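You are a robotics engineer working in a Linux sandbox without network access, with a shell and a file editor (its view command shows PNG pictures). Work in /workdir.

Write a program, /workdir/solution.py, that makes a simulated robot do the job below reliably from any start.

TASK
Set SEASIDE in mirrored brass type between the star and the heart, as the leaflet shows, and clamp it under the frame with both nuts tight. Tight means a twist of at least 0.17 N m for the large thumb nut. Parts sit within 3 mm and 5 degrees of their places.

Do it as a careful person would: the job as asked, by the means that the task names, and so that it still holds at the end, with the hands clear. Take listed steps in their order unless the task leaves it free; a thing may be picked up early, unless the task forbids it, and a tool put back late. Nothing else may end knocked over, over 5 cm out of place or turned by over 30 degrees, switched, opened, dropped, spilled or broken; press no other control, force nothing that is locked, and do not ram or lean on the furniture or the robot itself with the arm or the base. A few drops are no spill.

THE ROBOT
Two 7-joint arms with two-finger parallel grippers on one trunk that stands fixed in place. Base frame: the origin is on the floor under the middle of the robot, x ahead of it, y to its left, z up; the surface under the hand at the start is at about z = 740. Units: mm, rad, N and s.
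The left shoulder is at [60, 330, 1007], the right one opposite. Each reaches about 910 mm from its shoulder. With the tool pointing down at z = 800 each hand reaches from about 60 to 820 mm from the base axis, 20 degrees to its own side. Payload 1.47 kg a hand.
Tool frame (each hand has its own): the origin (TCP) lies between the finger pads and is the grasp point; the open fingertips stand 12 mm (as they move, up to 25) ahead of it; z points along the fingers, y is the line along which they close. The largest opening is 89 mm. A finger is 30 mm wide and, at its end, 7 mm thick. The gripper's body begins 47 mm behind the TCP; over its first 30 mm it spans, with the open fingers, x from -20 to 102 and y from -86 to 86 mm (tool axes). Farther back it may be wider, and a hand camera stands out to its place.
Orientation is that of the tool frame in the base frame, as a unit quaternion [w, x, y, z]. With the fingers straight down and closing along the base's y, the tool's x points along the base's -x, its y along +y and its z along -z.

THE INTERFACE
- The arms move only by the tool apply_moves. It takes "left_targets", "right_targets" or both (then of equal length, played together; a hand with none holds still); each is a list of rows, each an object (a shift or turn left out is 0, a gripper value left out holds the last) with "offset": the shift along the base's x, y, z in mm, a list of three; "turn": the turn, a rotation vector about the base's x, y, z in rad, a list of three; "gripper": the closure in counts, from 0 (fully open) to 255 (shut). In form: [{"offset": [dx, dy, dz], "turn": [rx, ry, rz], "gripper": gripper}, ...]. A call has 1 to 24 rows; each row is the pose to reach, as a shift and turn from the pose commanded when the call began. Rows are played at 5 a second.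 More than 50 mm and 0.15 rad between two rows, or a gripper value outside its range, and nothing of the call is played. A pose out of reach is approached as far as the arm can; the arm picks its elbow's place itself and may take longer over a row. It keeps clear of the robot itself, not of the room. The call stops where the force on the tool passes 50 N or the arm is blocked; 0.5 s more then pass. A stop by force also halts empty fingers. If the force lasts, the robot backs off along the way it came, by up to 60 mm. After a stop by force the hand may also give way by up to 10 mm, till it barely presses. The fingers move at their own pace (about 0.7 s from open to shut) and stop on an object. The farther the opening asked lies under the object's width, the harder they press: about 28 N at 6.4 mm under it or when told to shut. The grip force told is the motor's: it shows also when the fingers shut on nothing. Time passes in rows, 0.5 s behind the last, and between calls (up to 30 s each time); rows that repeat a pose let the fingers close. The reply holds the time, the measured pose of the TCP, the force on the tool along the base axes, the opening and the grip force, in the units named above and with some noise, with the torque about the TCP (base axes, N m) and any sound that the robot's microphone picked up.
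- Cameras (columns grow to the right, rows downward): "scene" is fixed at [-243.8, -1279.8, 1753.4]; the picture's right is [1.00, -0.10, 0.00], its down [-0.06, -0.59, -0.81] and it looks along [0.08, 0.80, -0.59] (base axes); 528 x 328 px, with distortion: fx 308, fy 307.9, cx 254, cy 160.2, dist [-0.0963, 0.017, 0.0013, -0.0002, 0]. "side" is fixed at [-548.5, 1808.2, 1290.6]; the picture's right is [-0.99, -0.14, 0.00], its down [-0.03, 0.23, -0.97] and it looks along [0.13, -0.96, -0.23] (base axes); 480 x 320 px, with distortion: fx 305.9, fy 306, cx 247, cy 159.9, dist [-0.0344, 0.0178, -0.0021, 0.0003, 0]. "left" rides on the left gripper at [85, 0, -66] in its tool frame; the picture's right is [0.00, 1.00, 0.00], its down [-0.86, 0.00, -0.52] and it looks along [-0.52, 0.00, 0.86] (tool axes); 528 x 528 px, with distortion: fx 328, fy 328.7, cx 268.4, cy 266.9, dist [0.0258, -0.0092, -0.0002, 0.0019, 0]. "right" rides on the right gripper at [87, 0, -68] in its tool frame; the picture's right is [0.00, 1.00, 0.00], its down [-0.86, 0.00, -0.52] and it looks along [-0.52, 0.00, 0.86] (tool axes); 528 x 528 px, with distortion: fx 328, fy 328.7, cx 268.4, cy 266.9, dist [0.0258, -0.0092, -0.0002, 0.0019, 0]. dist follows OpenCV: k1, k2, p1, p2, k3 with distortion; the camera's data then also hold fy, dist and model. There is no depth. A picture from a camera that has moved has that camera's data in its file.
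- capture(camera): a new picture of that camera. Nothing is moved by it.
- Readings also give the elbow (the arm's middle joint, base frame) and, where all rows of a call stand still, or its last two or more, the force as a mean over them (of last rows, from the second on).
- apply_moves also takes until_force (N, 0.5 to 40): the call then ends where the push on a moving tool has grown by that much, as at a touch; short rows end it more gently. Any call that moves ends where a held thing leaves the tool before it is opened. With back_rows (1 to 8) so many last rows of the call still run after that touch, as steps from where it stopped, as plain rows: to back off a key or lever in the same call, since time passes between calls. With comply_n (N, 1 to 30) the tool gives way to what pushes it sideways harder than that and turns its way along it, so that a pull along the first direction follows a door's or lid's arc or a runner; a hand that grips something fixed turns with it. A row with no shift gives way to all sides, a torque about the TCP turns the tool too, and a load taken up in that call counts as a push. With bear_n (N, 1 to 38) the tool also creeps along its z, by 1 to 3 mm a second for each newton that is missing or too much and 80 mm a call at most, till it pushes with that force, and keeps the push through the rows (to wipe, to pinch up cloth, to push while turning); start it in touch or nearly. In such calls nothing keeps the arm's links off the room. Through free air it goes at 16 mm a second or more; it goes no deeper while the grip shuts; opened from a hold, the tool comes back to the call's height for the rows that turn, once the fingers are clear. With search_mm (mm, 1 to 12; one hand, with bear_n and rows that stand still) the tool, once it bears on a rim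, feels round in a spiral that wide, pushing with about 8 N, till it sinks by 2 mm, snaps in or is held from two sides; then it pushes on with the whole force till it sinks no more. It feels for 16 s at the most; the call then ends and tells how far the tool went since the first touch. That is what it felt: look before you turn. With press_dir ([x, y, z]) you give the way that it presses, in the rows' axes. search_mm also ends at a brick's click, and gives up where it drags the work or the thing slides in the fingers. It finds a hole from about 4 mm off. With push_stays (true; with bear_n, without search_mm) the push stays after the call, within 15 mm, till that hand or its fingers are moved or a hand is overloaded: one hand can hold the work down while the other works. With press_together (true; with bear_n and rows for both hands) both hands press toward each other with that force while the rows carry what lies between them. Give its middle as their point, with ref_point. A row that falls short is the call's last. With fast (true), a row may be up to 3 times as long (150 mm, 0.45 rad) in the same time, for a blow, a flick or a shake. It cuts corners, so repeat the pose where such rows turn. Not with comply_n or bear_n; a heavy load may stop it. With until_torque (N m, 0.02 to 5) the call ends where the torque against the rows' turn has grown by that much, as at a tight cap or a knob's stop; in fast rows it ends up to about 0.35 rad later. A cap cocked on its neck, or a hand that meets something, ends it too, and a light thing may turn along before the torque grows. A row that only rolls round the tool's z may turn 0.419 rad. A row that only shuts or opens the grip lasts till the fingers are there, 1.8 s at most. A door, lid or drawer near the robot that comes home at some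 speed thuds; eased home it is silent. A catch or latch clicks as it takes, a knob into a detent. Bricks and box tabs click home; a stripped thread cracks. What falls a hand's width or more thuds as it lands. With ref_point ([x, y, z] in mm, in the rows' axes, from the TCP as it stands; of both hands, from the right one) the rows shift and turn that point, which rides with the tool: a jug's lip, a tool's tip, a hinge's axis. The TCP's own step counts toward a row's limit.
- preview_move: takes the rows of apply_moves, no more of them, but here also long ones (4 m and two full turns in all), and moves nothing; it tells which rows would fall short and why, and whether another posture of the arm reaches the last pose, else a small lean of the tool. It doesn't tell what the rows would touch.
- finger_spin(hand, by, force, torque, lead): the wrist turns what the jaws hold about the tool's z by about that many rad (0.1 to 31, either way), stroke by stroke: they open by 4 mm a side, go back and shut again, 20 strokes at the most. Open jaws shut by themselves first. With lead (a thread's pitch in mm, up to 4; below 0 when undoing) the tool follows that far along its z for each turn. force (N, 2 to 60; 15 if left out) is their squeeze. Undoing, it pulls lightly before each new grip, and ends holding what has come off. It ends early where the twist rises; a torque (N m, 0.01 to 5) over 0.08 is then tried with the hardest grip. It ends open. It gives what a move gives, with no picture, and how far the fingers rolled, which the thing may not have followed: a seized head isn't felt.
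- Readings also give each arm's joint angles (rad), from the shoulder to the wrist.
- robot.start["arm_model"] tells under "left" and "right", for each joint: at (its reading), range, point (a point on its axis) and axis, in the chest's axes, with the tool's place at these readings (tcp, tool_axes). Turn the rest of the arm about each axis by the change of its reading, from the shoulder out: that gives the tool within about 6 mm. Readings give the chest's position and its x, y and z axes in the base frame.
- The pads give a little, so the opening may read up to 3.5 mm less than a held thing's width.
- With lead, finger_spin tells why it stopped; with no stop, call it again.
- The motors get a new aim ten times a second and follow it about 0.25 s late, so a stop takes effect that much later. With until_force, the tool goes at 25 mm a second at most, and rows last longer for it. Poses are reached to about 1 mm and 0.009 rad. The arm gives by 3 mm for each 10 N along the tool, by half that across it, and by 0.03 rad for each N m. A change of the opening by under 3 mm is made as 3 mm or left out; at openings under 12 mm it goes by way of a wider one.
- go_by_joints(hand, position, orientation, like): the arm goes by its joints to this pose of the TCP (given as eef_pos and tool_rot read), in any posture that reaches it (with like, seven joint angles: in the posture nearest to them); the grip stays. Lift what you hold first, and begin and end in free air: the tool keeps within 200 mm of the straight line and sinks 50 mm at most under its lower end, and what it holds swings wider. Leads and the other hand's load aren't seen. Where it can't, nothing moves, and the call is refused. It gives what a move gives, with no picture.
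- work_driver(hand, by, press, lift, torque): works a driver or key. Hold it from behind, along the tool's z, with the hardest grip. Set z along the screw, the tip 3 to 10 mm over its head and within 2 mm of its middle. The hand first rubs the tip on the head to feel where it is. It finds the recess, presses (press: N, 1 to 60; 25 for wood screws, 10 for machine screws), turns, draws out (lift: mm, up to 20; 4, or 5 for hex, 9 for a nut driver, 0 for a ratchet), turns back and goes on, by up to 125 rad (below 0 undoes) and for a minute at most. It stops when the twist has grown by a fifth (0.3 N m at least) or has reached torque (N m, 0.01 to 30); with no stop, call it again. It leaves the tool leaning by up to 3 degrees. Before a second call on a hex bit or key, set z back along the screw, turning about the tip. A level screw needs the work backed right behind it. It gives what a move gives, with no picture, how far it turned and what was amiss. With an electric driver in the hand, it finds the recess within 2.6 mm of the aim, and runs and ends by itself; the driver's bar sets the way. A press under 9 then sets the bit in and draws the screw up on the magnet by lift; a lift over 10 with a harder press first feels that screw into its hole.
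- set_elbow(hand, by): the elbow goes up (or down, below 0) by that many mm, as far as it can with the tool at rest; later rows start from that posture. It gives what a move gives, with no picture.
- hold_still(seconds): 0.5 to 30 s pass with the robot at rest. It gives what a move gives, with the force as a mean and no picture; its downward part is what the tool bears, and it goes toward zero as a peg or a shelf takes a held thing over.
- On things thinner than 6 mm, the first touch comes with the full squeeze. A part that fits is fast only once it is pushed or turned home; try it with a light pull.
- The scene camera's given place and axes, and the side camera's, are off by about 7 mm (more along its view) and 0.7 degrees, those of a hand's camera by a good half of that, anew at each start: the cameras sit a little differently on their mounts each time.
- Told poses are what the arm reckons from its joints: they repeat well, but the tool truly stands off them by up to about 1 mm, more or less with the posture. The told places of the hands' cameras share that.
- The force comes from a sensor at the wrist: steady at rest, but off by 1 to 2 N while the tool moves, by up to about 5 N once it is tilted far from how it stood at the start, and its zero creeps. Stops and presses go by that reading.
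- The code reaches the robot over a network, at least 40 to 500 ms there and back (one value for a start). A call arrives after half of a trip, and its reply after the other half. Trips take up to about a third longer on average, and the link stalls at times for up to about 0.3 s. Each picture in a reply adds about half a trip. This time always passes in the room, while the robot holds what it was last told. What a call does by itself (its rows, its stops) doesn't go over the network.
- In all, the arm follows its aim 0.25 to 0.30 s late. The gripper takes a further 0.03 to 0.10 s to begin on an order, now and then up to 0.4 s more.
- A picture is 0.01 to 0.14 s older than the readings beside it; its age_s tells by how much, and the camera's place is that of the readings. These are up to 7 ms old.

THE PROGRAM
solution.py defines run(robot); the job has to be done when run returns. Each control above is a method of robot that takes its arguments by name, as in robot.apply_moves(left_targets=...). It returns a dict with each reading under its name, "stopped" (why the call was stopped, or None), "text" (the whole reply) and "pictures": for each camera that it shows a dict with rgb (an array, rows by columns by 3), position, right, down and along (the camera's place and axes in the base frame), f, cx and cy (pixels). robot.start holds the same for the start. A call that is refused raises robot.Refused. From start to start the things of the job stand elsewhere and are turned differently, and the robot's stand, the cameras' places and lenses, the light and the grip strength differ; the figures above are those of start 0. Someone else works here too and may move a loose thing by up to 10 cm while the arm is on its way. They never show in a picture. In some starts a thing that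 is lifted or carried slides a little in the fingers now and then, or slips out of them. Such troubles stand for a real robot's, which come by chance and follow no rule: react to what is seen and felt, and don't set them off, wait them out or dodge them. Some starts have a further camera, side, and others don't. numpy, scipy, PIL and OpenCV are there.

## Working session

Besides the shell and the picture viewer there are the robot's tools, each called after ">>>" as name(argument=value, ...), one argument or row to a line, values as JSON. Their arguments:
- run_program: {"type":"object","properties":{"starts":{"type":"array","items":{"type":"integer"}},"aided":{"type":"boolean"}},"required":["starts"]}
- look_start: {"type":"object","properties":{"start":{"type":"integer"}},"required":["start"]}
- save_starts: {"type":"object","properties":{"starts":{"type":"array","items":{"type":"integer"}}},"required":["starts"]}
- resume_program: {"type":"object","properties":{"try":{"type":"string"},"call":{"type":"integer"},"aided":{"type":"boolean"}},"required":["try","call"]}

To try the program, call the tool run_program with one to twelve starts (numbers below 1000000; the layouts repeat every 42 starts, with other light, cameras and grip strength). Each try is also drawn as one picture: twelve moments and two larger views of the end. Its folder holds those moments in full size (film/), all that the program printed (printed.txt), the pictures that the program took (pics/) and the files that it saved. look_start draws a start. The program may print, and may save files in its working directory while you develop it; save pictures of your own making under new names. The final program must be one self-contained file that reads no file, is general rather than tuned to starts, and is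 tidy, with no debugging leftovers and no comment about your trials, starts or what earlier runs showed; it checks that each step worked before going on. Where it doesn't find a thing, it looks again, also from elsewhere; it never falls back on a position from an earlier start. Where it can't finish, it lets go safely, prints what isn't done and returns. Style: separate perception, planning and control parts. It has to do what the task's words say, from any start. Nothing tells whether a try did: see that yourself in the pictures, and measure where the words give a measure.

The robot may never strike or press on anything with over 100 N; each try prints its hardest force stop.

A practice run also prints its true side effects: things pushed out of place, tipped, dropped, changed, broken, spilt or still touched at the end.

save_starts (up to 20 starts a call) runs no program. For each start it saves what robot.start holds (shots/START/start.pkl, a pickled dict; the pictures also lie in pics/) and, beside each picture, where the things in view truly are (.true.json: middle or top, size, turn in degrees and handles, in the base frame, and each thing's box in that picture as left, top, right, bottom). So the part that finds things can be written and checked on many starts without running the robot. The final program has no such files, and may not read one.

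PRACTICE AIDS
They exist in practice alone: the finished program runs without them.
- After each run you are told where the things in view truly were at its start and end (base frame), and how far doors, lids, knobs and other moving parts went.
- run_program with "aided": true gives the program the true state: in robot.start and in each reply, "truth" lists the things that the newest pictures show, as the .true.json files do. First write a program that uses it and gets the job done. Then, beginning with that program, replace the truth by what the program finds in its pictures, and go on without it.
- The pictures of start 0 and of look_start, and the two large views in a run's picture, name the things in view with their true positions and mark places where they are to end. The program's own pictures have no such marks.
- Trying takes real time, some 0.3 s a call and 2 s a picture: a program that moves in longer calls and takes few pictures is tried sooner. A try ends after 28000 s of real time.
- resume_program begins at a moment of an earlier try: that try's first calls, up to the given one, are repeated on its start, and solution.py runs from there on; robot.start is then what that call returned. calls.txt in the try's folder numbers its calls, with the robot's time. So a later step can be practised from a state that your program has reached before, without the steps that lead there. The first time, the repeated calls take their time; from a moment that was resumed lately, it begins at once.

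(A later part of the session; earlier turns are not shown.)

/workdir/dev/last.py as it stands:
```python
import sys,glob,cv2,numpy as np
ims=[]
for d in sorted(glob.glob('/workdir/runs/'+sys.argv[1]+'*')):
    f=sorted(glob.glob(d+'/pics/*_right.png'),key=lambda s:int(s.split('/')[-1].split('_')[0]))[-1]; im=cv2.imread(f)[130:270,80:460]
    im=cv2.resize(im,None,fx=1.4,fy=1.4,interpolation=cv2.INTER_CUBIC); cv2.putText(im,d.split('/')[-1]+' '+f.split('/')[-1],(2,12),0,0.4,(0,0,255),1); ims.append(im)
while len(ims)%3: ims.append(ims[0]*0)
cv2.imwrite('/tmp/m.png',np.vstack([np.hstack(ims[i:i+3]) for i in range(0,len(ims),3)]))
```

View /tmp/m.png

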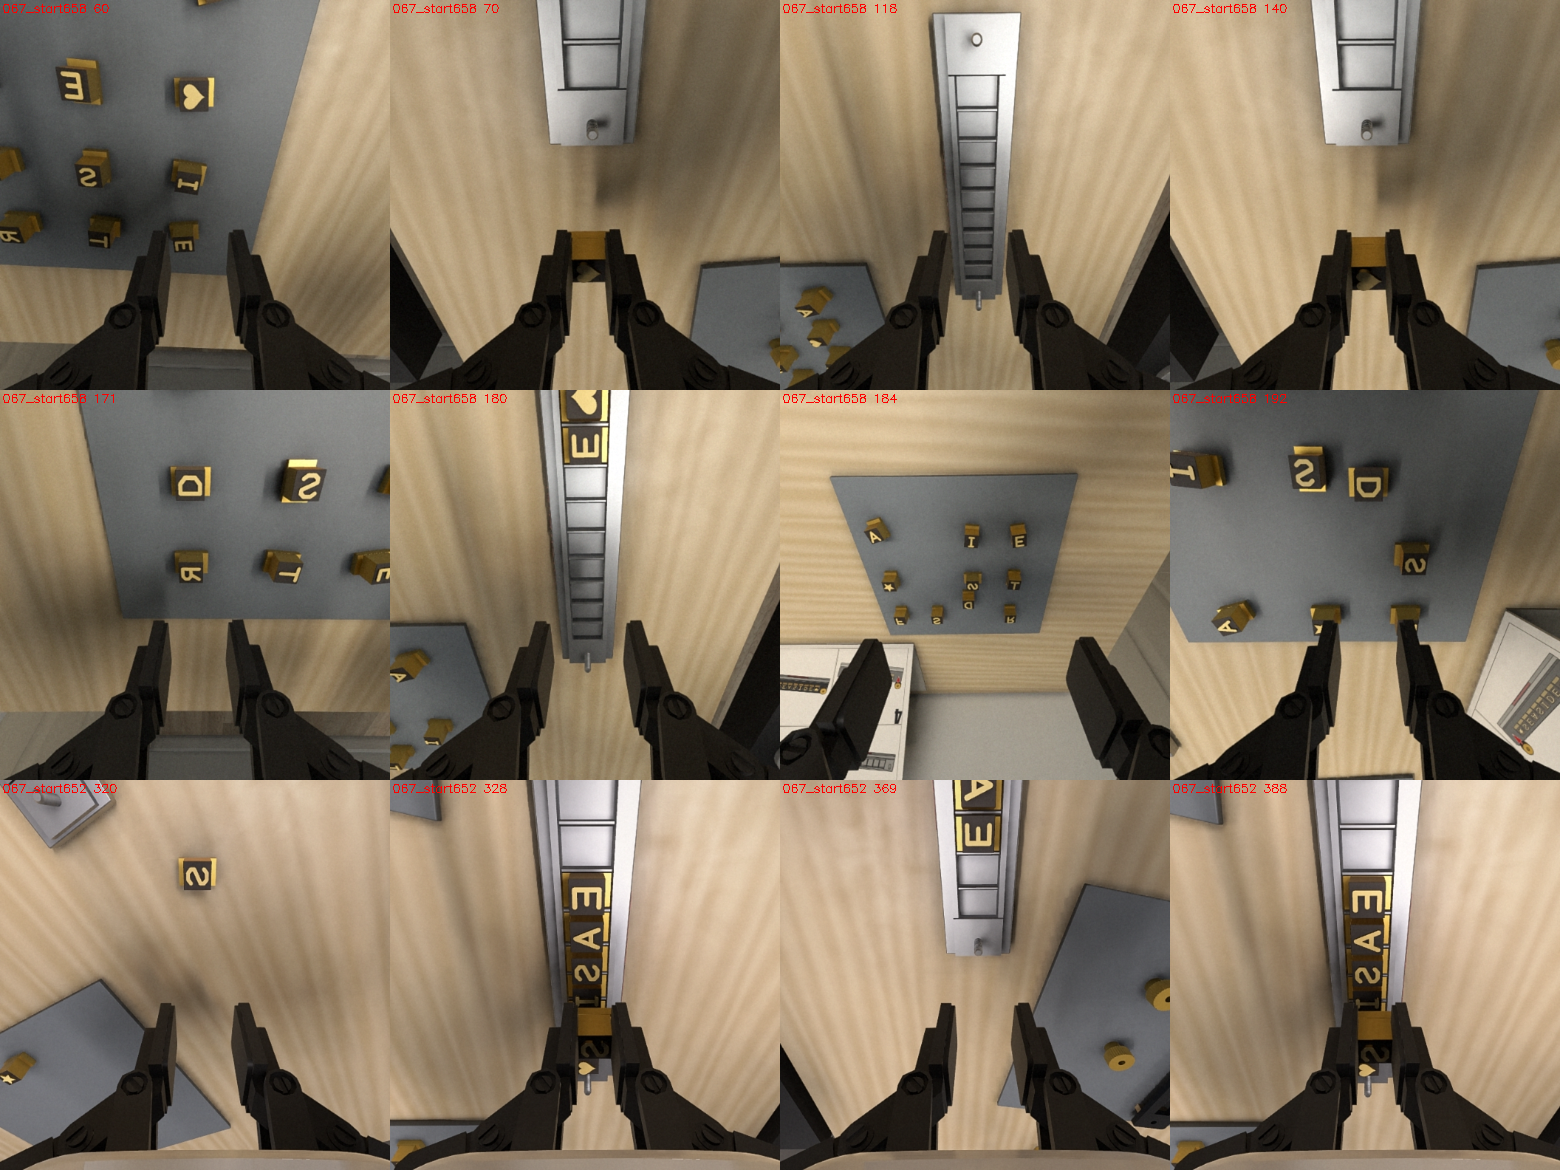

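>>> run_program(
  starts=[659,660,661,662,663,664,665,666,667,668,669,670],
)

```text
start 659: the program ran to its end; ended at 892 s after 444 calls; force stops 0; side effects: none; picture: runs/068_start659/film.png
truly, at the start (base frame, mm): type holder middle [696.0, -12.0, 760.0], turned -134.0 degrees; star type middle [712.0, 168.0, 760.0], turned -90.0 degrees; letter s type middle [784.0, 228.0, 760.0], turned 90.0 degrees; letter e type middle [640.0, 348.0, 760.0], turned -82.0 degrees; letter a type middle [640.0, 168.0, 760.0], turned -90.0 degrees; letter s type middle [712.0, 288.0, 760.0], turned 0.0 degrees; letter i type middle [640.0, 288.0, 760.0], turned -96.0 degrees; letter d type middle [784.0, 288.0, 760.0], turned 90.0 degrees; letter e type middle [712.0, 228.0, 760.0], turned -180.0 degrees; heart type middle [640.0, 228.0, 760.0], turned -85.0 degrees; clamp frame middle [758.0, -344.0, 759.0], turned -95.0 degrees; large thumb nut middle [658.0, -276.0, 758.0], turned -33.0 degrees; large thumb nut middle [669.0, -320.0, 758.0], turned 175.0 degrees
truly, at the end (base frame, mm): type holder middle [401.0, -5.0, 760.0], turned -91.0 degrees; star type middle [400.0, -90.0, 766.0], turned -91.0 degrees; letter s type middle [400.0, -68.0, 766.0], turned 89.0 degrees; letter e type middle [402.0, 58.0, 766.0], turned -91.0 degrees; letter a type middle [401.0, -26.0, 766.0], turned -91.0 degrees; letter s type middle [401.0, -6.0, 766.0], turned 89.0 degrees; letter i type middle [401.0, 16.0, 766.0], turned -91.0 degrees; letter d type middle [401.0, 36.0, 766.0], turned -91.0 degrees; letter e type middle [400.0, -48.0, 766.0], turned -91.0 degrees; heart type middle [402.0, 78.0, 766.0], turned -91.0 degrees; clamp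 frame middle [401.0, -6.0, 763.0], turned -91.0 degrees; large thumb nut middle [399.0, -117.0, 777.0], turned -61.0 degrees; large thumb nut middle [402.0, 107.0, 777.0], turned 147.0 degrees; red tape gun middle [499.0, -677.0, 769.0], turned 0.0 degrees; eyelet tin middle [615.0, -575.0, 755.0], turned -84.0 degrees; brown carton left bottom flap middle [388.0, -850.0, 750.0], turned to 0.0 degrees (shut 90.0, open 0.0)
truly, parts that move: brown carton left bottom flap turns from 90 (shut) to 0 (open) degrees: 0 at the start, 0 to 0 on the way, 0 at the end
SEASIDE is set and clamped.

start 660: the program ran to its end; ended at 932 s after 455 calls; force stops 0; side effects: none; picture: runs/068_start660/film.png
truly, at the start (base frame, mm): type holder middle [608.0, -72.0, 760.0], turned 174.0 degrees; star type middle [611.0, 134.0, 760.0], turned -170.0 degrees; letter s type middle [684.0, 178.0, 760.0], turned 90.0 degrees; letter e type middle [540.0, 298.0, 760.0], turned -82.0 degrees; letter a type middle [540.0, 118.0, 760.0], turned -90.0 degrees; letter s type middle [604.0, 223.0, 760.0], turned 153.0 degrees; letter i type middle [540.0, 238.0, 760.0], turned -96.0 degrees; letter d type middle [700.0, 224.0, 760.0], turned 169.0 degrees; letter e type middle [612.0, 178.0, 760.0], turned -180.0 degrees; heart type middle [556.0, 189.0, 760.0], turned -87.0 degrees; clamp frame middle [662.0, -340.0, 756.0], turned 109.0 degrees; large thumb nut middle [540.0, -275.0, 758.0], turned -87.0 degrees; large thumb nut middle [544.0, -355.0, 758.0], turned -87.0 degrees; clamp board middle [589.0, -343.0, 748.0], turned -87.0 degrees; letter t type middle [612.0, 298.0, 760.0], turned 85.0 degrees; type board middle [610.0, 220.0, 744.0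], turned -90.0 degrees
truly, at the end (base frame, mm): type holder middle [399.0, -5.0, 760.0], turned -91.0 degrees; star type middle [399.0, -89.0, 766.0], turned -91.0 degrees; letter s type middle [400.0, -5.0, 766.0], turned 89.0 degrees; letter e type middle [400.0, 58.0, 766.0], turned -90.0 degrees; letter a type middle [399.0, -26.0, 766.0], turned -91.0 degrees; letter s type middle [399.0, -68.0, 766.0], turned 89.0 degrees; letter i type middle [400.0, 17.0, 766.0], turned -91.0 degrees; letter d type middle [400.0, 37.0, 766.0], turned -90.0 degrees; letter e type middle [399.0, -47.0, 766.0], turned -91.0 degrees; heart type middle [401.0, 79.0, 766.0], turned -90.0 degrees; clamp frame middle [400.0, -5.0, 763.0], turned 89.0 degrees; large thumb nut middle [398.0, -117.0, 777.0], turned -118.0 degrees; large thumb nut middle [401.0, 107.0, 777.0], turned -111.0 degrees; eyelet tin middle [515.0, -625.0, 755.0], turned -84.0 degrees; red tape gun middle [399.0, -728.0, 769.0], turned 0.0 degrees; clamp board middle [589.0, -343.0, 748.0], turned -87.0 degrees
Trying again to set type 2 (E), because a part slipped out of the left hand.
SEASIDE is set and clamped.

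start 661: the program ran to its end; ended at 884 s after 546 calls; force stops 0; side effects: none; picture: runs/068_start661/film.png
truly, at the start (base frame, mm): type holder middle [603.0, -20.0, 760.0], turned 7.0 degrees; star type middle [612.0, 168.0, 760.0], turned -90.0 degrees; letter s type middle [684.0, 228.0, 760.0], turned 90.0 degrees; letter e type middle [554.0, 363.0, 760.0], turned -149.0 degrees; letter a type middle [540.0, 168.0, 760.0], turned -90.0 degrees; letter s type middle [612.0, 288.0, 760.0], turned 0.0 degrees; letter i type middle [552.0, 300.0, 760.0], turned 49.0 degrees; letter d type middle [704.0, 298.0, 760.0], turned -112.0 degrees; letter e type middle [612.0, 228.0, 760.0], turned 180.0 degrees; heart type middle [540.0, 228.0, 760.0], turned -85.0 degrees; clamp frame middle [646.0, -365.0, 759.0], turned -89.0 degrees; large thumb nut middle [545.0, -298.0, 758.0], turned -89.0 degrees; large thumb nut middle [547.0, -378.0, 758.0], turned -89.0 degrees; type board middle [610.0, 270.0, 744.0], turned -90.0 degrees; letter t type middle [612.0, 348.0, 760.0], turned 85.0 degrees
truly, at the end (base frame, mm): type holder middle [399.0, -6.0, 760.0], turned 89.0 degrees; star type middle [399.0, 79.0, 766.0], turned 89.0 degrees; letter s type middle [399.0, -6.0, 766.0], turned 89.0 degrees; letter e type middle [399.0, 36.0, 766.0], turned 89.0 degrees; letter a type middle [399.0, 15.0, 766.0], turned 89.0 degrees; letter s type middle [400.0, 57.0, 766.0], turned -91.0 degrees; letter i type middle [399.0, -27.0, 766.0], turned 89.0 degrees; letter d type middle [399.0, -48.0, 766.0], turned 89.0 degrees; letter e type middle [398.0, -69.0, 766.0], turned 89.0 degrees; heart type middle [398.0, -90.0, 766.0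], turned 89.0 degrees; clamp frame middle [398.0, -6.0, 763.0], turned -90.0 degrees; large thumb nut middle [400.0, 106.0, 777.0], turned -121.0 degrees; eyelet tin middle [515.0, -575.0, 755.0], turned -84.0 degrees; red tape gun middle [399.0, -678.0, 769.0], turned 0.0 degrees; clamp board middle [591.0, -367.0, 748.0], turned -89.0 degrees; letter t type middle [612.0, 348.0, 760.0], turned 85.0 degrees
Trying again to set type 1 (heart), because a part slipped out of the left hand.
Trying again to set type 3 (D), because the type does not go into its pocket.
Trying again to set type 4 (I), because a part slipped out of the left hand.
Trying again to set type 9 (star), because a part slipped out of the left hand.
SEASIDE is set and clamped.

start 662: the program ran to its end; ended at 800 s after 457 calls; force stops 0; side effects: none; picture: runs/068_start662/film.png
truly, at the start (base frame, mm): type holder middle [694.0, -75.0, 760.0], turned -11.0 degrees; star type middle [722.0, 185.0, 760.0], turned 127.0 degrees; letter s type middle [784.0, 228.0, 760.0], turned 90.0 degrees; letter e type middle [651.0, 365.0, 760.0], turned 75.0 degrees; letter a type middle [640.0, 168.0, 760.0], turned -90.0 degrees; letter s type middle [712.0, 288.0, 760.0], turned 0.0 degrees; letter i type middle [642.0, 270.0, 760.0], turned 37.0 degrees; letter d type middle [784.0, 288.0, 760.0], turned 90.0 degrees; letter e type middle [712.0, 228.0, 760.0], turned 180.0 degrees; heart type middle [640.0, 228.0, 760.0], turned -85.0 degrees; clamp frame middle [751.0, -341.0, 759.0], turned -82.0 degrees; large thumb nut middle [642.0, -286.0, 758.0], turned -82.0 degrees; large thumb nut middle [667.0, -331.0, 758.0], turned 160.0 degrees; type board middle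 [710.0, 270.0, 744.0], turned -90.0 degrees; letter t type middle [712.0, 348.0, 760.0], turned 85.0 degrees; letter f type middle [784.0, 168.0, 760.0], turned -90.0 degrees
truly, at the end (base frame, mm): type holder middle [403.0, -7.0, 760.0], turned -91.0 degrees; star type middle [402.0, -92.0, 766.0], turned -91.0 degrees; letter s type middle [402.0, -70.0, 766.0], turned 89.0 degrees; letter e type middle [404.0, 56.0, 766.0], turned -91.0 degrees; letter a type middle [402.0, -28.0, 766.0], turned -91.0 degrees; letter s type middle [402.0, -7.0, 766.0], turned 89.0 degrees; letter i type middle [403.0, 14.0, 766.0], turned 89.0 degrees; letter d type middle [403.0, 35.0, 766.0], turned -91.0 degrees; letter e type middle [402.0, -49.0, 766.0], turned -91.0 degrees; heart type middle [404.0, 77.0, 766.0], turned -90.0 degrees; clamp frame middle [403.0, -7.0, 763.0], turned -91.0 degrees; large thumb nut middle [401.0, -119.0, 777.0], turned -112.0 degrees; large thumb nut middle [404.0, 105.0, 777.0], turned 133.0 degrees; red tape gun middle [499.0, -678.0, 769.0], turned 0.0 degrees; eyelet tin middle [615.0, -575.0, 755.0], turned -84.0 degrees; brown carton left bottom flap middle [388.0, -850.0, 750.0], turned to 0.0 degrees (shut 90.0, open 0.0)
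truly, parts that move: brown carton left bottom flap turns from 90 (shut) to 0 (open) degrees: 0 at the start, 0 to 0 on the way, 0 at the end
SEASIDE is set and clamped.

start 663: the program ran to its end; ended at 779 s after 437 calls; force stops 0; side effects: none; picture: runs/068_start663/film.png
truly, at the start (base frame, mm): type holder middle [545.0, -93.0, 760.0], turned 117.0 degrees; star type middle [612.0, 118.0, 760.0], turned -90.0 degrees; letter s type middle [684.0, 178.0, 760.0], turned 90.0 degrees; letter e type middle [540.0, 298.0, 760.0], turned -82.0 degrees; letter a type middle [540.0, 118.0, 760.0], turned -90.0 degrees; letter s type middle [612.0, 238.0, 760.0], turned 0.0 degrees; letter i type middle [540.0, 238.0, 760.0], turned -96.0 degrees; letter d type middle [684.0, 238.0, 760.0], turned 90.0 degrees; letter e type middle [606.0, 194.0, 760.0], turned 131.0 degrees; heart type middle [540.0, 178.0, 760.0], turned -85.0 degrees; clamp frame middle [664.0, -388.0, 759.0], turned -89.0 degrees; large thumb nut middle [562.0, -330.0, 758.0], turned 177.0 degrees; large thumb nut middle [569.0, -374.0, 758.0], turned -52.0 degrees; type board middle [610.0, 220.0, 744.0], turned -90.0 degrees; letter t type middle [612.0, 298.0, 760.0], turned 85.0 degrees; letter f type middle [684.0, 118.0, 760.0], turned -90.0 degrees
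truly, at the end (base frame, mm): type holder middle [401.0, -7.0, 760.0], turned 89.0 degrees; star type middle [402.0, 77.0, 766.0], turned 90.0 degrees; letter s type middle [401.0, -7.0, 766.0], turned 90.0 degrees; letter e type middle [401.0, -70.0, 766.0], turned 89.0 degrees; letter a type middle [402.0, 14.0, 766.0], turned 89.0 degrees; letter s type middle [402.0, 56.0, 766.0], turned 90.0 degrees; letter i type middle [401.0, -28.0, 766.0], turned -91.0 degrees; letter d type middle [401.0, -49.0, 766.0], turned 90.0 degrees; letter e type middle [402.0, 35.0, 766.0], turned 90.0 degrees; heart type middle [401.0, -92.0, 766.0], turned 90.0 degrees; clamp frame middle [402.0, -8.0, 763.0], turned -90.0 degrees; eyelet tin middle [515.0, -625.0, 755.0], turned -84.0 degrees; red tape gun middle [399.0, -728.0, 769.0], turned 0.0 degrees; clamp board middle [609.0, -389.0, 748.0], turned -89.0 degrees; letter t type middle [612.0, 298.0, 760.0], turned 85.0 degrees; type board middle [610.0, 220.0, 744.0], turned -90.0 degrees
SEASIDE is set and clamped.

start 664: the program ran to its end; ended at 869 s after 442 calls; force stops 0; side effects: none; picture: runs/068_start664/film.png
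truly, at the start (base frame, mm): type holder middle [649.0, -19.0, 760.0], turned -1.0 degrees; star type middle [662.0, 218.0, 760.0], turned -90.0 degrees; letter s type middle [744.0, 295.0, 760.0], turned -155.0 degrees; letter e type middle [590.0, 398.0, 760.0], turned -82.0 degrees; letter a type middle [590.0, 218.0, 760.0], turned -90.0 degrees; letter s type middle [677.0, 339.0, 760.0], turned 155.0 degrees; letter i type middle [590.0, 338.0, 760.0], turned -96.0 degrees; letter d type middle [734.0, 338.0, 760.0], turned 90.0 degrees; letter e type middle [672.0, 290.0, 760.0], turned 66.0 degrees; heart type middle [590.0, 278.0, 760.0], turned -85.0 degrees; clamp frame middle [707.0, -248.0, 759.0], turned -86.0 degrees; large thumb nut middle [603.0, -184.0, 758.0], turned -86.0 degrees; large thumb nut middle [608.0, -264.0, 758.0], turned -86.0 degrees; clamp board middle [652.0, -251.0, 748.0], turned -86.0 degrees; letter t type middle [662.0, 398.0, 760.0], turned 85.0 degrees; type board middle [660.0, 320.0, 744.0], turned -90.0 degrees
truly, at the end (base frame, mm): type holder middle [400.0, 6.0, 760.0], turned 90.0 degrees; star type middle [400.0, 91.0, 766.0], turned 90.0 degrees; letter s type middle [400.0, 69.0, 766.0], turned -90.0 degrees; letter e type middle [400.0, 48.0, 766.0], turned 90.0 degrees; letter a type middle [400.0, 27.0, 766.0], turned 90.0 degrees; letter s type middle [400.0, 6.0, 766.0], turned 90.0 degrees; letter i type middle [400.0, -15.0, 766.0], turned -90.0 degrees; letter d type middle [400.0, -36.0, 766.0], turned 90.0 degrees; letter e type middle [400.0, -57.0, 766.0], turned 90.0 degrees; heart type middle [400.0, -78.0, 766.0], turned 90.0 degrees; clamp frame middle [400.0, 6.0, 763.0], turned -90.0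 degrees; large thumb nut middle [399.0, 118.0, 777.0], turned -110.0 degrees; red tape gun middle [449.0, -628.0, 769.0], turned 0.0 degrees; eyelet tin middle [565.0, -525.0, 755.0], turned -84.0 degrees; letter t type middle [662.0, 398.0, 760.0], turned 85.0 degrees; brown carton left bottom flap middle [338.0, -800.0, 750.0], turned to 0.0 degrees (shut 90.0, open 0.0)
truly, parts that move: brown carton left bottom flap turns from 90 (shut) to 0 (open) degrees: 0 at the start, 0 to 0 on the way, 0 at the end
Trying again to set type 5 (S), because the left hand missed its grip.
SEASIDE is set and clamped.

start 665: the program ran to its end; ended at 879 s after 423 calls; force stops 0; side effects: none; picture: runs/068_start665/film.png
truly, at the start (base frame, mm): type holder middle [646.0, 36.0, 760.0], turned 82.0 degrees; star type middle [612.0, 218.0, 760.0], turned -90.0 degrees; letter s type middle [684.0, 278.0, 760.0], turned 90.0 degrees; letter e type middle [540.0, 398.0, 760.0], turned -82.0 degrees; letter a type middle [540.0, 218.0, 760.0], turned -90.0 degrees; letter s type middle [632.0, 355.0, 760.0], turned -96.0 degrees; letter i type middle [540.0, 338.0, 760.0], turned -96.0 degrees; letter d type middle [684.0, 338.0, 760.0], turned 90.0 degrees; letter e type middle [630.0, 272.0, 760.0], turned -59.0 degrees; heart type middle [540.0, 278.0, 760.0], turned -85.0 degrees; clamp frame middle [649.0, -278.0, 759.0], turned -89.0 degrees; large thumb nut middle [548.0, -209.0, 758.0], turned -89.0 degrees; large thumb nut middle [559.0, -262.0, 758.0], turned -91.0 degrees; clamp board middle [594.0, -278.0, 748.0], turned -89.0 degrees; type board middle [610.0, 320.0, 744.0], turned -90.0 degrees; letter t type middle [612.0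, 398.0, 760.0], turned 85.0 degrees
truly, at the end (base frame, mm): type holder middle [398.0, 8.0, 760.0], turned 89.0 degrees; star type middle [400.0, 93.0, 766.0], turned 89.0 degrees; letter s type middle [398.0, 8.0, 766.0], turned 89.0 degrees; letter e type middle [396.0, -55.0, 766.0], turned 89.0 degrees; letter a type middle [398.0, 30.0, 766.0], turned 89.0 degrees; letter s type middle [399.0, 71.0, 766.0], turned -91.0 degrees; letter i type middle [397.0, -12.0, 766.0], turned -91.0 degrees; letter d type middle [396.0, -33.0, 766.0], turned 89.0 degrees; letter e type middle [399.0, 50.0, 766.0], turned 89.0 degrees; heart type middle [396.0, -76.0, 766.0], turned 89.0 degrees; clamp frame middle [398.0, 8.0, 763.0], turned -91.0 degrees; red tape gun middle [399.0, -628.0, 769.0], turned 0.0 degrees; eyelet tin middle [515.0, -525.0, 755.0], turned -84.0 degrees; letter t type middle [612.0, 398.0, 760.0], turned 85.0 degrees; type board middle [610.0, 320.0, 744.0], turned -90.0 degrees; brown carton left wall middle [375.0, -800.0, 750.0], turned to 2.0 degrees (shut 90.0, open 0.0)
truly, parts that move: brown carton left wall turns from 90 (shut) to 0 (open) degrees: 2 at the start, 2 to 2 on the way, 2 at the end
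SEASIDE is set and clamped.

start 666: the program ran to its end; ended at 737 s after 420 calls; force stops 0; side effects: none; picture: runs/068_start666/film.png
truly, at the start (base frame, mm): type holder middle [639.0, -133.0, 760.0], turned 7.0 degrees; star type middle [662.0, 118.0, 760.0], turned -90.0 degrees; letter s type middle [734.0, 178.0, 760.0], turned 90.0 degrees; letter e type middle [606.0, 301.0, 760.0], turned 159.0 degrees; letter a type middle [590.0, 118.0, 760.0], turned -90.0 degrees; letter s type middle [662.0, 238.0, 760.0], turned 0.0 degrees; letter i type middle [590.0, 238.0, 760.0], turned -96.0 degrees; letter d type middle [730.0, 227.0, 760.0], turned -143.0 degrees; letter e type middle [662.0, 178.0, 760.0], turned -180.0 degrees; heart type middle [605.0, 167.0, 760.0], turned 9.0 degrees; clamp frame middle [706.0, -411.0, 759.0], turned -89.0 degrees; large thumb nut middle [604.0, -343.0, 758.0], turned -89.0 degrees; large thumb nut middle [601.0, -400.0, 758.0], turned -119.0 degrees
truly, at the end (base frame, mm): type holder middle [400.0, -6.0, 760.0], turned 90.0 degrees; star type middle [400.0, 78.0, 766.0], turned 90.0 degrees; letter s type middle [400.0, -6.0, 766.0], turned 90.0 degrees; letter e type middle [400.0, -69.0, 766.0], turned 90.0 degrees; letter a type middle [400.0, 15.0, 766.0], turned 90.0 degrees; letter s type middle [400.0, 57.0, 766.0], turned 90.0 degrees; letter i type middle [400.0, -27.0, 766.0], turned -90.0 degrees; letter d type middle [400.0, -48.0, 766.0], turned 90.0 degrees; letter e type middle [400.0, 36.0, 766.0], turned 90.0 degrees; heart type middle [400.0, -90.0, 766.0], turned 90.0 degrees; clamp frame middle [401.0, -7.0, 763.0], turned -90.0 degrees; large thumb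 nut middle [400.0, 106.0, 777.0], turned -116.0 degrees; large thumb nut middle [400.0, -118.0, 777.0], turned -145.0 degrees; eyelet tin middle [565.0, -625.0, 755.0], turned -84.0 degrees; red tape gun middle [449.0, -727.0, 769.0], turned 0.0 degrees; clamp board middle [651.0, -412.0, 748.0], turned -89.0 degrees
SEASIDE is set and clamped.

start 667: the program ran to its end; ended at 824 s after 428 calls; force stops 0; side effects: none; picture: runs/068_start667/film.png
truly, at the start (base frame, mm): type holder middle [581.0, -108.0, 760.0], turned -153.0 degrees; star type middle [612.0, 118.0, 760.0], turned -90.0 degrees; letter s type middle [684.0, 178.0, 760.0], turned 90.0 degrees; letter e type middle [540.0, 298.0, 760.0], turned -82.0 degrees; letter a type middle [540.0, 118.0, 760.0], turned -90.0 degrees; letter s type middle [602.0, 248.0, 760.0], turned 113.0 degrees; letter i type middle [540.0, 238.0, 760.0], turned -96.0 degrees; letter d type middle [684.0, 238.0, 760.0], turned 90.0 degrees; letter e type middle [612.0, 178.0, 760.0], turned -180.0 degrees; heart type middle [540.0, 178.0, 760.0], turned -85.0 degrees; clamp frame middle [652.0, -408.0, 759.0], turned -94.0 degrees; large thumb nut middle [558.0, -330.0, 758.0], turned -94.0 degrees; large thumb nut middle [542.0, -395.0, 758.0], turned -37.0 degrees; letter t type middle [612.0, 298.0, 760.0], turned 85.0 degrees; type board middle [610.0, 220.0, 744.0], turned -90.0 degrees; letter r type middle [684.0, 298.0, 760.0], turned -90.0 degrees
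truly, at the end (base frame, mm): type holder middle [399.0, -5.0, 760.0], turned -90.0 degrees; star type middle [399.0, -90.0, 766.0], turned -90.0 degrees; letter s type middle [399.0, -5.0, 766.0], turned 90.0 degrees; letter e type middle [400.0, 58.0, 766.0], turned -90.0 degrees; letter a type middle [399.0, -26.0, 766.0], turned -90.0 degrees; letter s type middle [399.0, -68.0, 766.0], turned 90.0 degrees; letter i type middle [400.0, 16.0, 766.0], turned -90.0 degrees; letter d type middle [400.0, 37.0, 766.0], turned -90.0 degrees; letter e type middle [399.0, -47.0, 766.0], turned -90.0 degrees; heart type middle [400.0, 79.0, 766.0], turned -90.0 degrees; clamp frame middle [400.0, -5.0, 763.0], turned -90.0 degrees; large thumb nut middle [399.0, -117.0, 777.0], turned -121.0 degrees; large thumb nut middle [400.0, 107.0, 777.0], turned -63.0 degrees; eyelet tin middle [515.0, -625.0, 755.0], turned -84.0 degrees; red tape gun middle [399.0, -728.0, 769.0], turned 0.0 degrees; clamp board middle [597.0, -404.0, 748.0], turned -94.0 degrees
SEASIDE is set and clamped.

start 668: the program ran to its end; ended at 789 s after 462 calls; force stops 0; side effects: none; picture: runs/068_start668/film.png
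truly, at the start (base frame, mm): type holder middle [684.0, -40.0, 760.0], turned 144.0 degrees; star type middle [712.0, 168.0, 760.0], turned -90.0 degrees; letter s type middle [782.0, 239.0, 760.0], turned 91.0 degrees; letter e type middle [642.0, 332.0, 760.0], turned 51.0 degrees; letter a type middle [640.0, 168.0, 760.0], turned -90.0 degrees; letter s type middle [712.0, 288.0, 760.0], turned 0.0 degrees; letter i type middle [640.0, 288.0, 760.0], turned -96.0 degrees; letter d type middle [784.0, 288.0, 760.0], turned 90.0 degrees; letter e type middle [716.0, 244.0, 760.0], turned 73.0 degrees; heart type middle [640.0, 228.0, 760.0], turned -85.0 degrees; clamp frame middle [743.0, -344.0, 759.0], turned -94.0 degrees; large thumb nut middle [648.0, -268.0, 758.0], turned -94.0 degrees; large thumb nut middle [659.0, -339.0, 758.0], turned 14.0 degrees; clamp board middle [689.0, -341.0, 748.0], turned -94.0 degrees
truly, at the end (base frame, mm): type holder middle [402.0, -8.0, 760.0], turned 89.0 degrees; star type middle [403.0, 76.0, 766.0], turned 89.0 degrees; letter s type middle [403.0, 56.0, 766.0], turned 89.0 degrees; letter e type middle [403.0, 35.0, 766.0], turned 89.0 degrees; letter a type middle [402.0, 13.0, 766.0], turned 90.0 degrees; letter s type middle [402.0, -7.0, 766.0], turned 89.0 degrees; letter i type middle [402.0, -29.0, 766.0], turned -91.0 degrees; letter d type middle [402.0, -50.0, 766.0], turned 89.0 degrees; letter e type middle [402.0, -71.0, 766.0], turned 89.0 degrees; heart type middle [401.0, -92.0, 766.0], turned 89.0 degrees; clamp frame middle [402.0, -8.0, 763.0], turned -90.0 degrees; large thumb nut middle [403.0, 104.0, 777.0], turned -117.0 degrees; large thumb nut middle [401.0, -120.0, 777.0], turned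 -10.0 degrees; red tape gun middle [499.0, -677.0, 769.0], turned 0.0 degrees; eyelet tin middle [615.0, -575.0, 755.0], turned -84.0 degrees; clamp board middle [689.0, -341.0, 748.0], turned -94.0 degrees
Trying again to set type 2 (E), because the left hand missed its grip.
SEASIDE is set and clamped.

start 669: the program ran to its end; ended at 743 s after 434 calls; force stops 0; side effects: none; picture: runs/068_start669/film.png
truly, at the start (base frame, mm): type holder middle [595.0, 27.0, 760.0], turned -4.0 degrees; star type middle [612.0, 218.0, 760.0], turned -90.0 degrees; letter s type middle [684.0, 278.0, 760.0], turned 90.0 degrees; letter e type middle [540.0, 398.0, 760.0], turned -82.0 degrees; letter a type middle [540.0, 218.0, 760.0], turned -90.0 degrees; letter s type middle [612.0, 338.0, 760.0], turned 0.0 degrees; letter i type middle [540.0, 338.0, 760.0], turned -96.0 degrees; letter d type middle [684.0, 338.0, 760.0], turned 90.0 degrees; letter e type middle [612.0, 278.0, 760.0], turned 180.0 degrees; heart type middle [540.0, 278.0, 760.0], turned -85.0 degrees; clamp frame middle [671.0, -289.0, 759.0], turned -89.0 degrees; large thumb nut middle [586.0, -232.0, 758.0], turned -124.0 degrees; large thumb nut middle [574.0, -280.0, 758.0], turned -37.0 degrees; letter t type middle [612.0, 398.0, 760.0], turned 85.0 degrees; type board middle [610.0, 320.0, 744.0], turned -90.0 degrees; letter r type middle [684.0, 398.0, 760.0], turned -90.0 degrees
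truly, at the end (base frame, mm): type holder middle [400.0, 3.0, 760.0], turned 87.0 degrees; star type middle [404.0, 87.0, 766.0], turned 87.0 degrees; letter s type middle [401.0, 3.0, 766.0], turned 87.0 degrees; letter e type middle [403.0, 45.0, 766.0], turned 87.0 degrees; letter a type middle [402.0, 24.0, 766.0], turned 87.0 degrees; letter s type middle [404.0, 66.0, 766.0], turned 87.0 degrees; letter i type middle [399.0, -18.0, 766.0], turned -93.0 degrees; letter d type middle [398.0, -38.0, 766.0], turned 87.0 degrees; letter e type middle [397.0, -60.0, 766.0], turned 87.0 degrees; heart type middle [397.0, -81.0, 766.0], turned 87.0 degrees; clamp frame middle [400.0, 3.0, 763.0], turned -93.0 degrees; red tape gun middle [399.0, -628.0, 769.0], turned 0.0 degrees; eyelet tin middle [515.0, -525.0, 755.0], turned -84.0 degrees; letter t type middle [612.0, 398.0, 760.0], turned 85.0 degrees; type board middle [610.0, 320.0, 744.0], turned -90.0 degrees; brown carton left wall middle [375.0, -800.0, 750.0], turned to 2.0 degrees (shut 90.0, open 0.0)
truly, parts that move: brown carton left wall turns from 90 (shut) to 0 (open) degrees: 2 at the start, 2 to 2 on the way, 2 at the end; brown carton left bottom flap turns from 90 (shut) to 0 (open) degrees: 0 at the start, 0 to 0 on the way, 0 at the end
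Trying again to set type 7 (E), because the left hand missed its grip.
SEASIDE is set and clamped.

start 670: the program ran to its end; ended at 1074 s after 547 calls; force stops 0; side effects: none; picture: runs/068_start670/film.png
truly, at the start (base frame, mm): type holder middle [624.0, -71.0, 760.0], turned -29.0 degrees; star type middle [661.0, 126.0, 760.0], turned -91.0 degrees; letter s type middle [730.0, 203.0, 760.0], turned 57.0 degrees; letter e type middle [593.0, 308.0, 760.0], turned -83.0 degrees; letter a type middle [589.0, 128.0, 760.0], turned -91.0 degrees; letter s type middle [651.0, 233.0, 760.0], turned 10.0 degrees; letter i type middle [592.0, 248.0, 760.0], turned -97.0 degrees; letter d type middle [736.0, 245.0, 760.0], turned 89.0 degrees; letter e type middle [662.0, 186.0, 760.0], turned 179.0 degrees; heart type middle [590.0, 188.0, 760.0], turned -86.0 degrees; clamp frame middle [707.0, -417.0, 759.0], turned -89.0 degrees; large thumb nut middle [606.0, -349.0, 758.0], turned -89.0 degrees; large thumb nut middle [607.0, -429.0, 758.0], turned -89.0 degrees; clamp board middle [652.0, -418.0, 748.0], turned -89.0 degrees
truly, at the end (base frame, mm): type holder middle [401.0, -5.0, 760.0], turned -91.0 degrees; star type middle [400.0, -90.0, 766.0], turned -91.0 degrees; letter s type middle [401.0, -5.0, 766.0], turned 89.0 degrees; letter e type middle [402.0, 57.0, 766.0], turned -91.0 degrees; letter a type middle [401.0, -26.0, 766.0], turned -91.0 degrees; letter s type middle [401.0, -69.0, 766.0], turned 89.0 degrees; letter i type middle [401.0, 16.0, 766.0], turned -91.0 degrees; letter d type middle [402.0, 37.0, 766.0], turned -91.0 degrees; letter e type middle [401.0, -47.0, 766.0], turned -91.0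 degrees; heart type middle [402.0, 78.0, 766.0], turned -91.0 degrees; clamp frame middle [401.0, -6.0, 763.0], turned -91.0 degrees; large thumb nut middle [402.0, 107.0, 777.0], turned -117.0 degrees; large thumb nut middle [400.0, -117.0, 777.0], turned -33.0 degrees; eyelet tin middle [565.0, -625.0, 755.0], turned -84.0 degrees; red tape gun middle [449.0, -728.0, 769.0], turned 0.0 degrees; clamp board middle [652.0, -418.0, 748.0], turned -89.0 degrees
Trying again to lay the frame, because a part slipped out of the right hand.
Trying again to lay the frame, because a part slipped out of the right hand.
Trying again to lay the frame, because a part slipped out of the right hand.
Trying again to put on the first nut, because a part slipped out of the right hand.
SEASIDE is set and clamped.
```

```bash
cd /workdir; python3 dev/last.py 068
```

```text
(no output)
```

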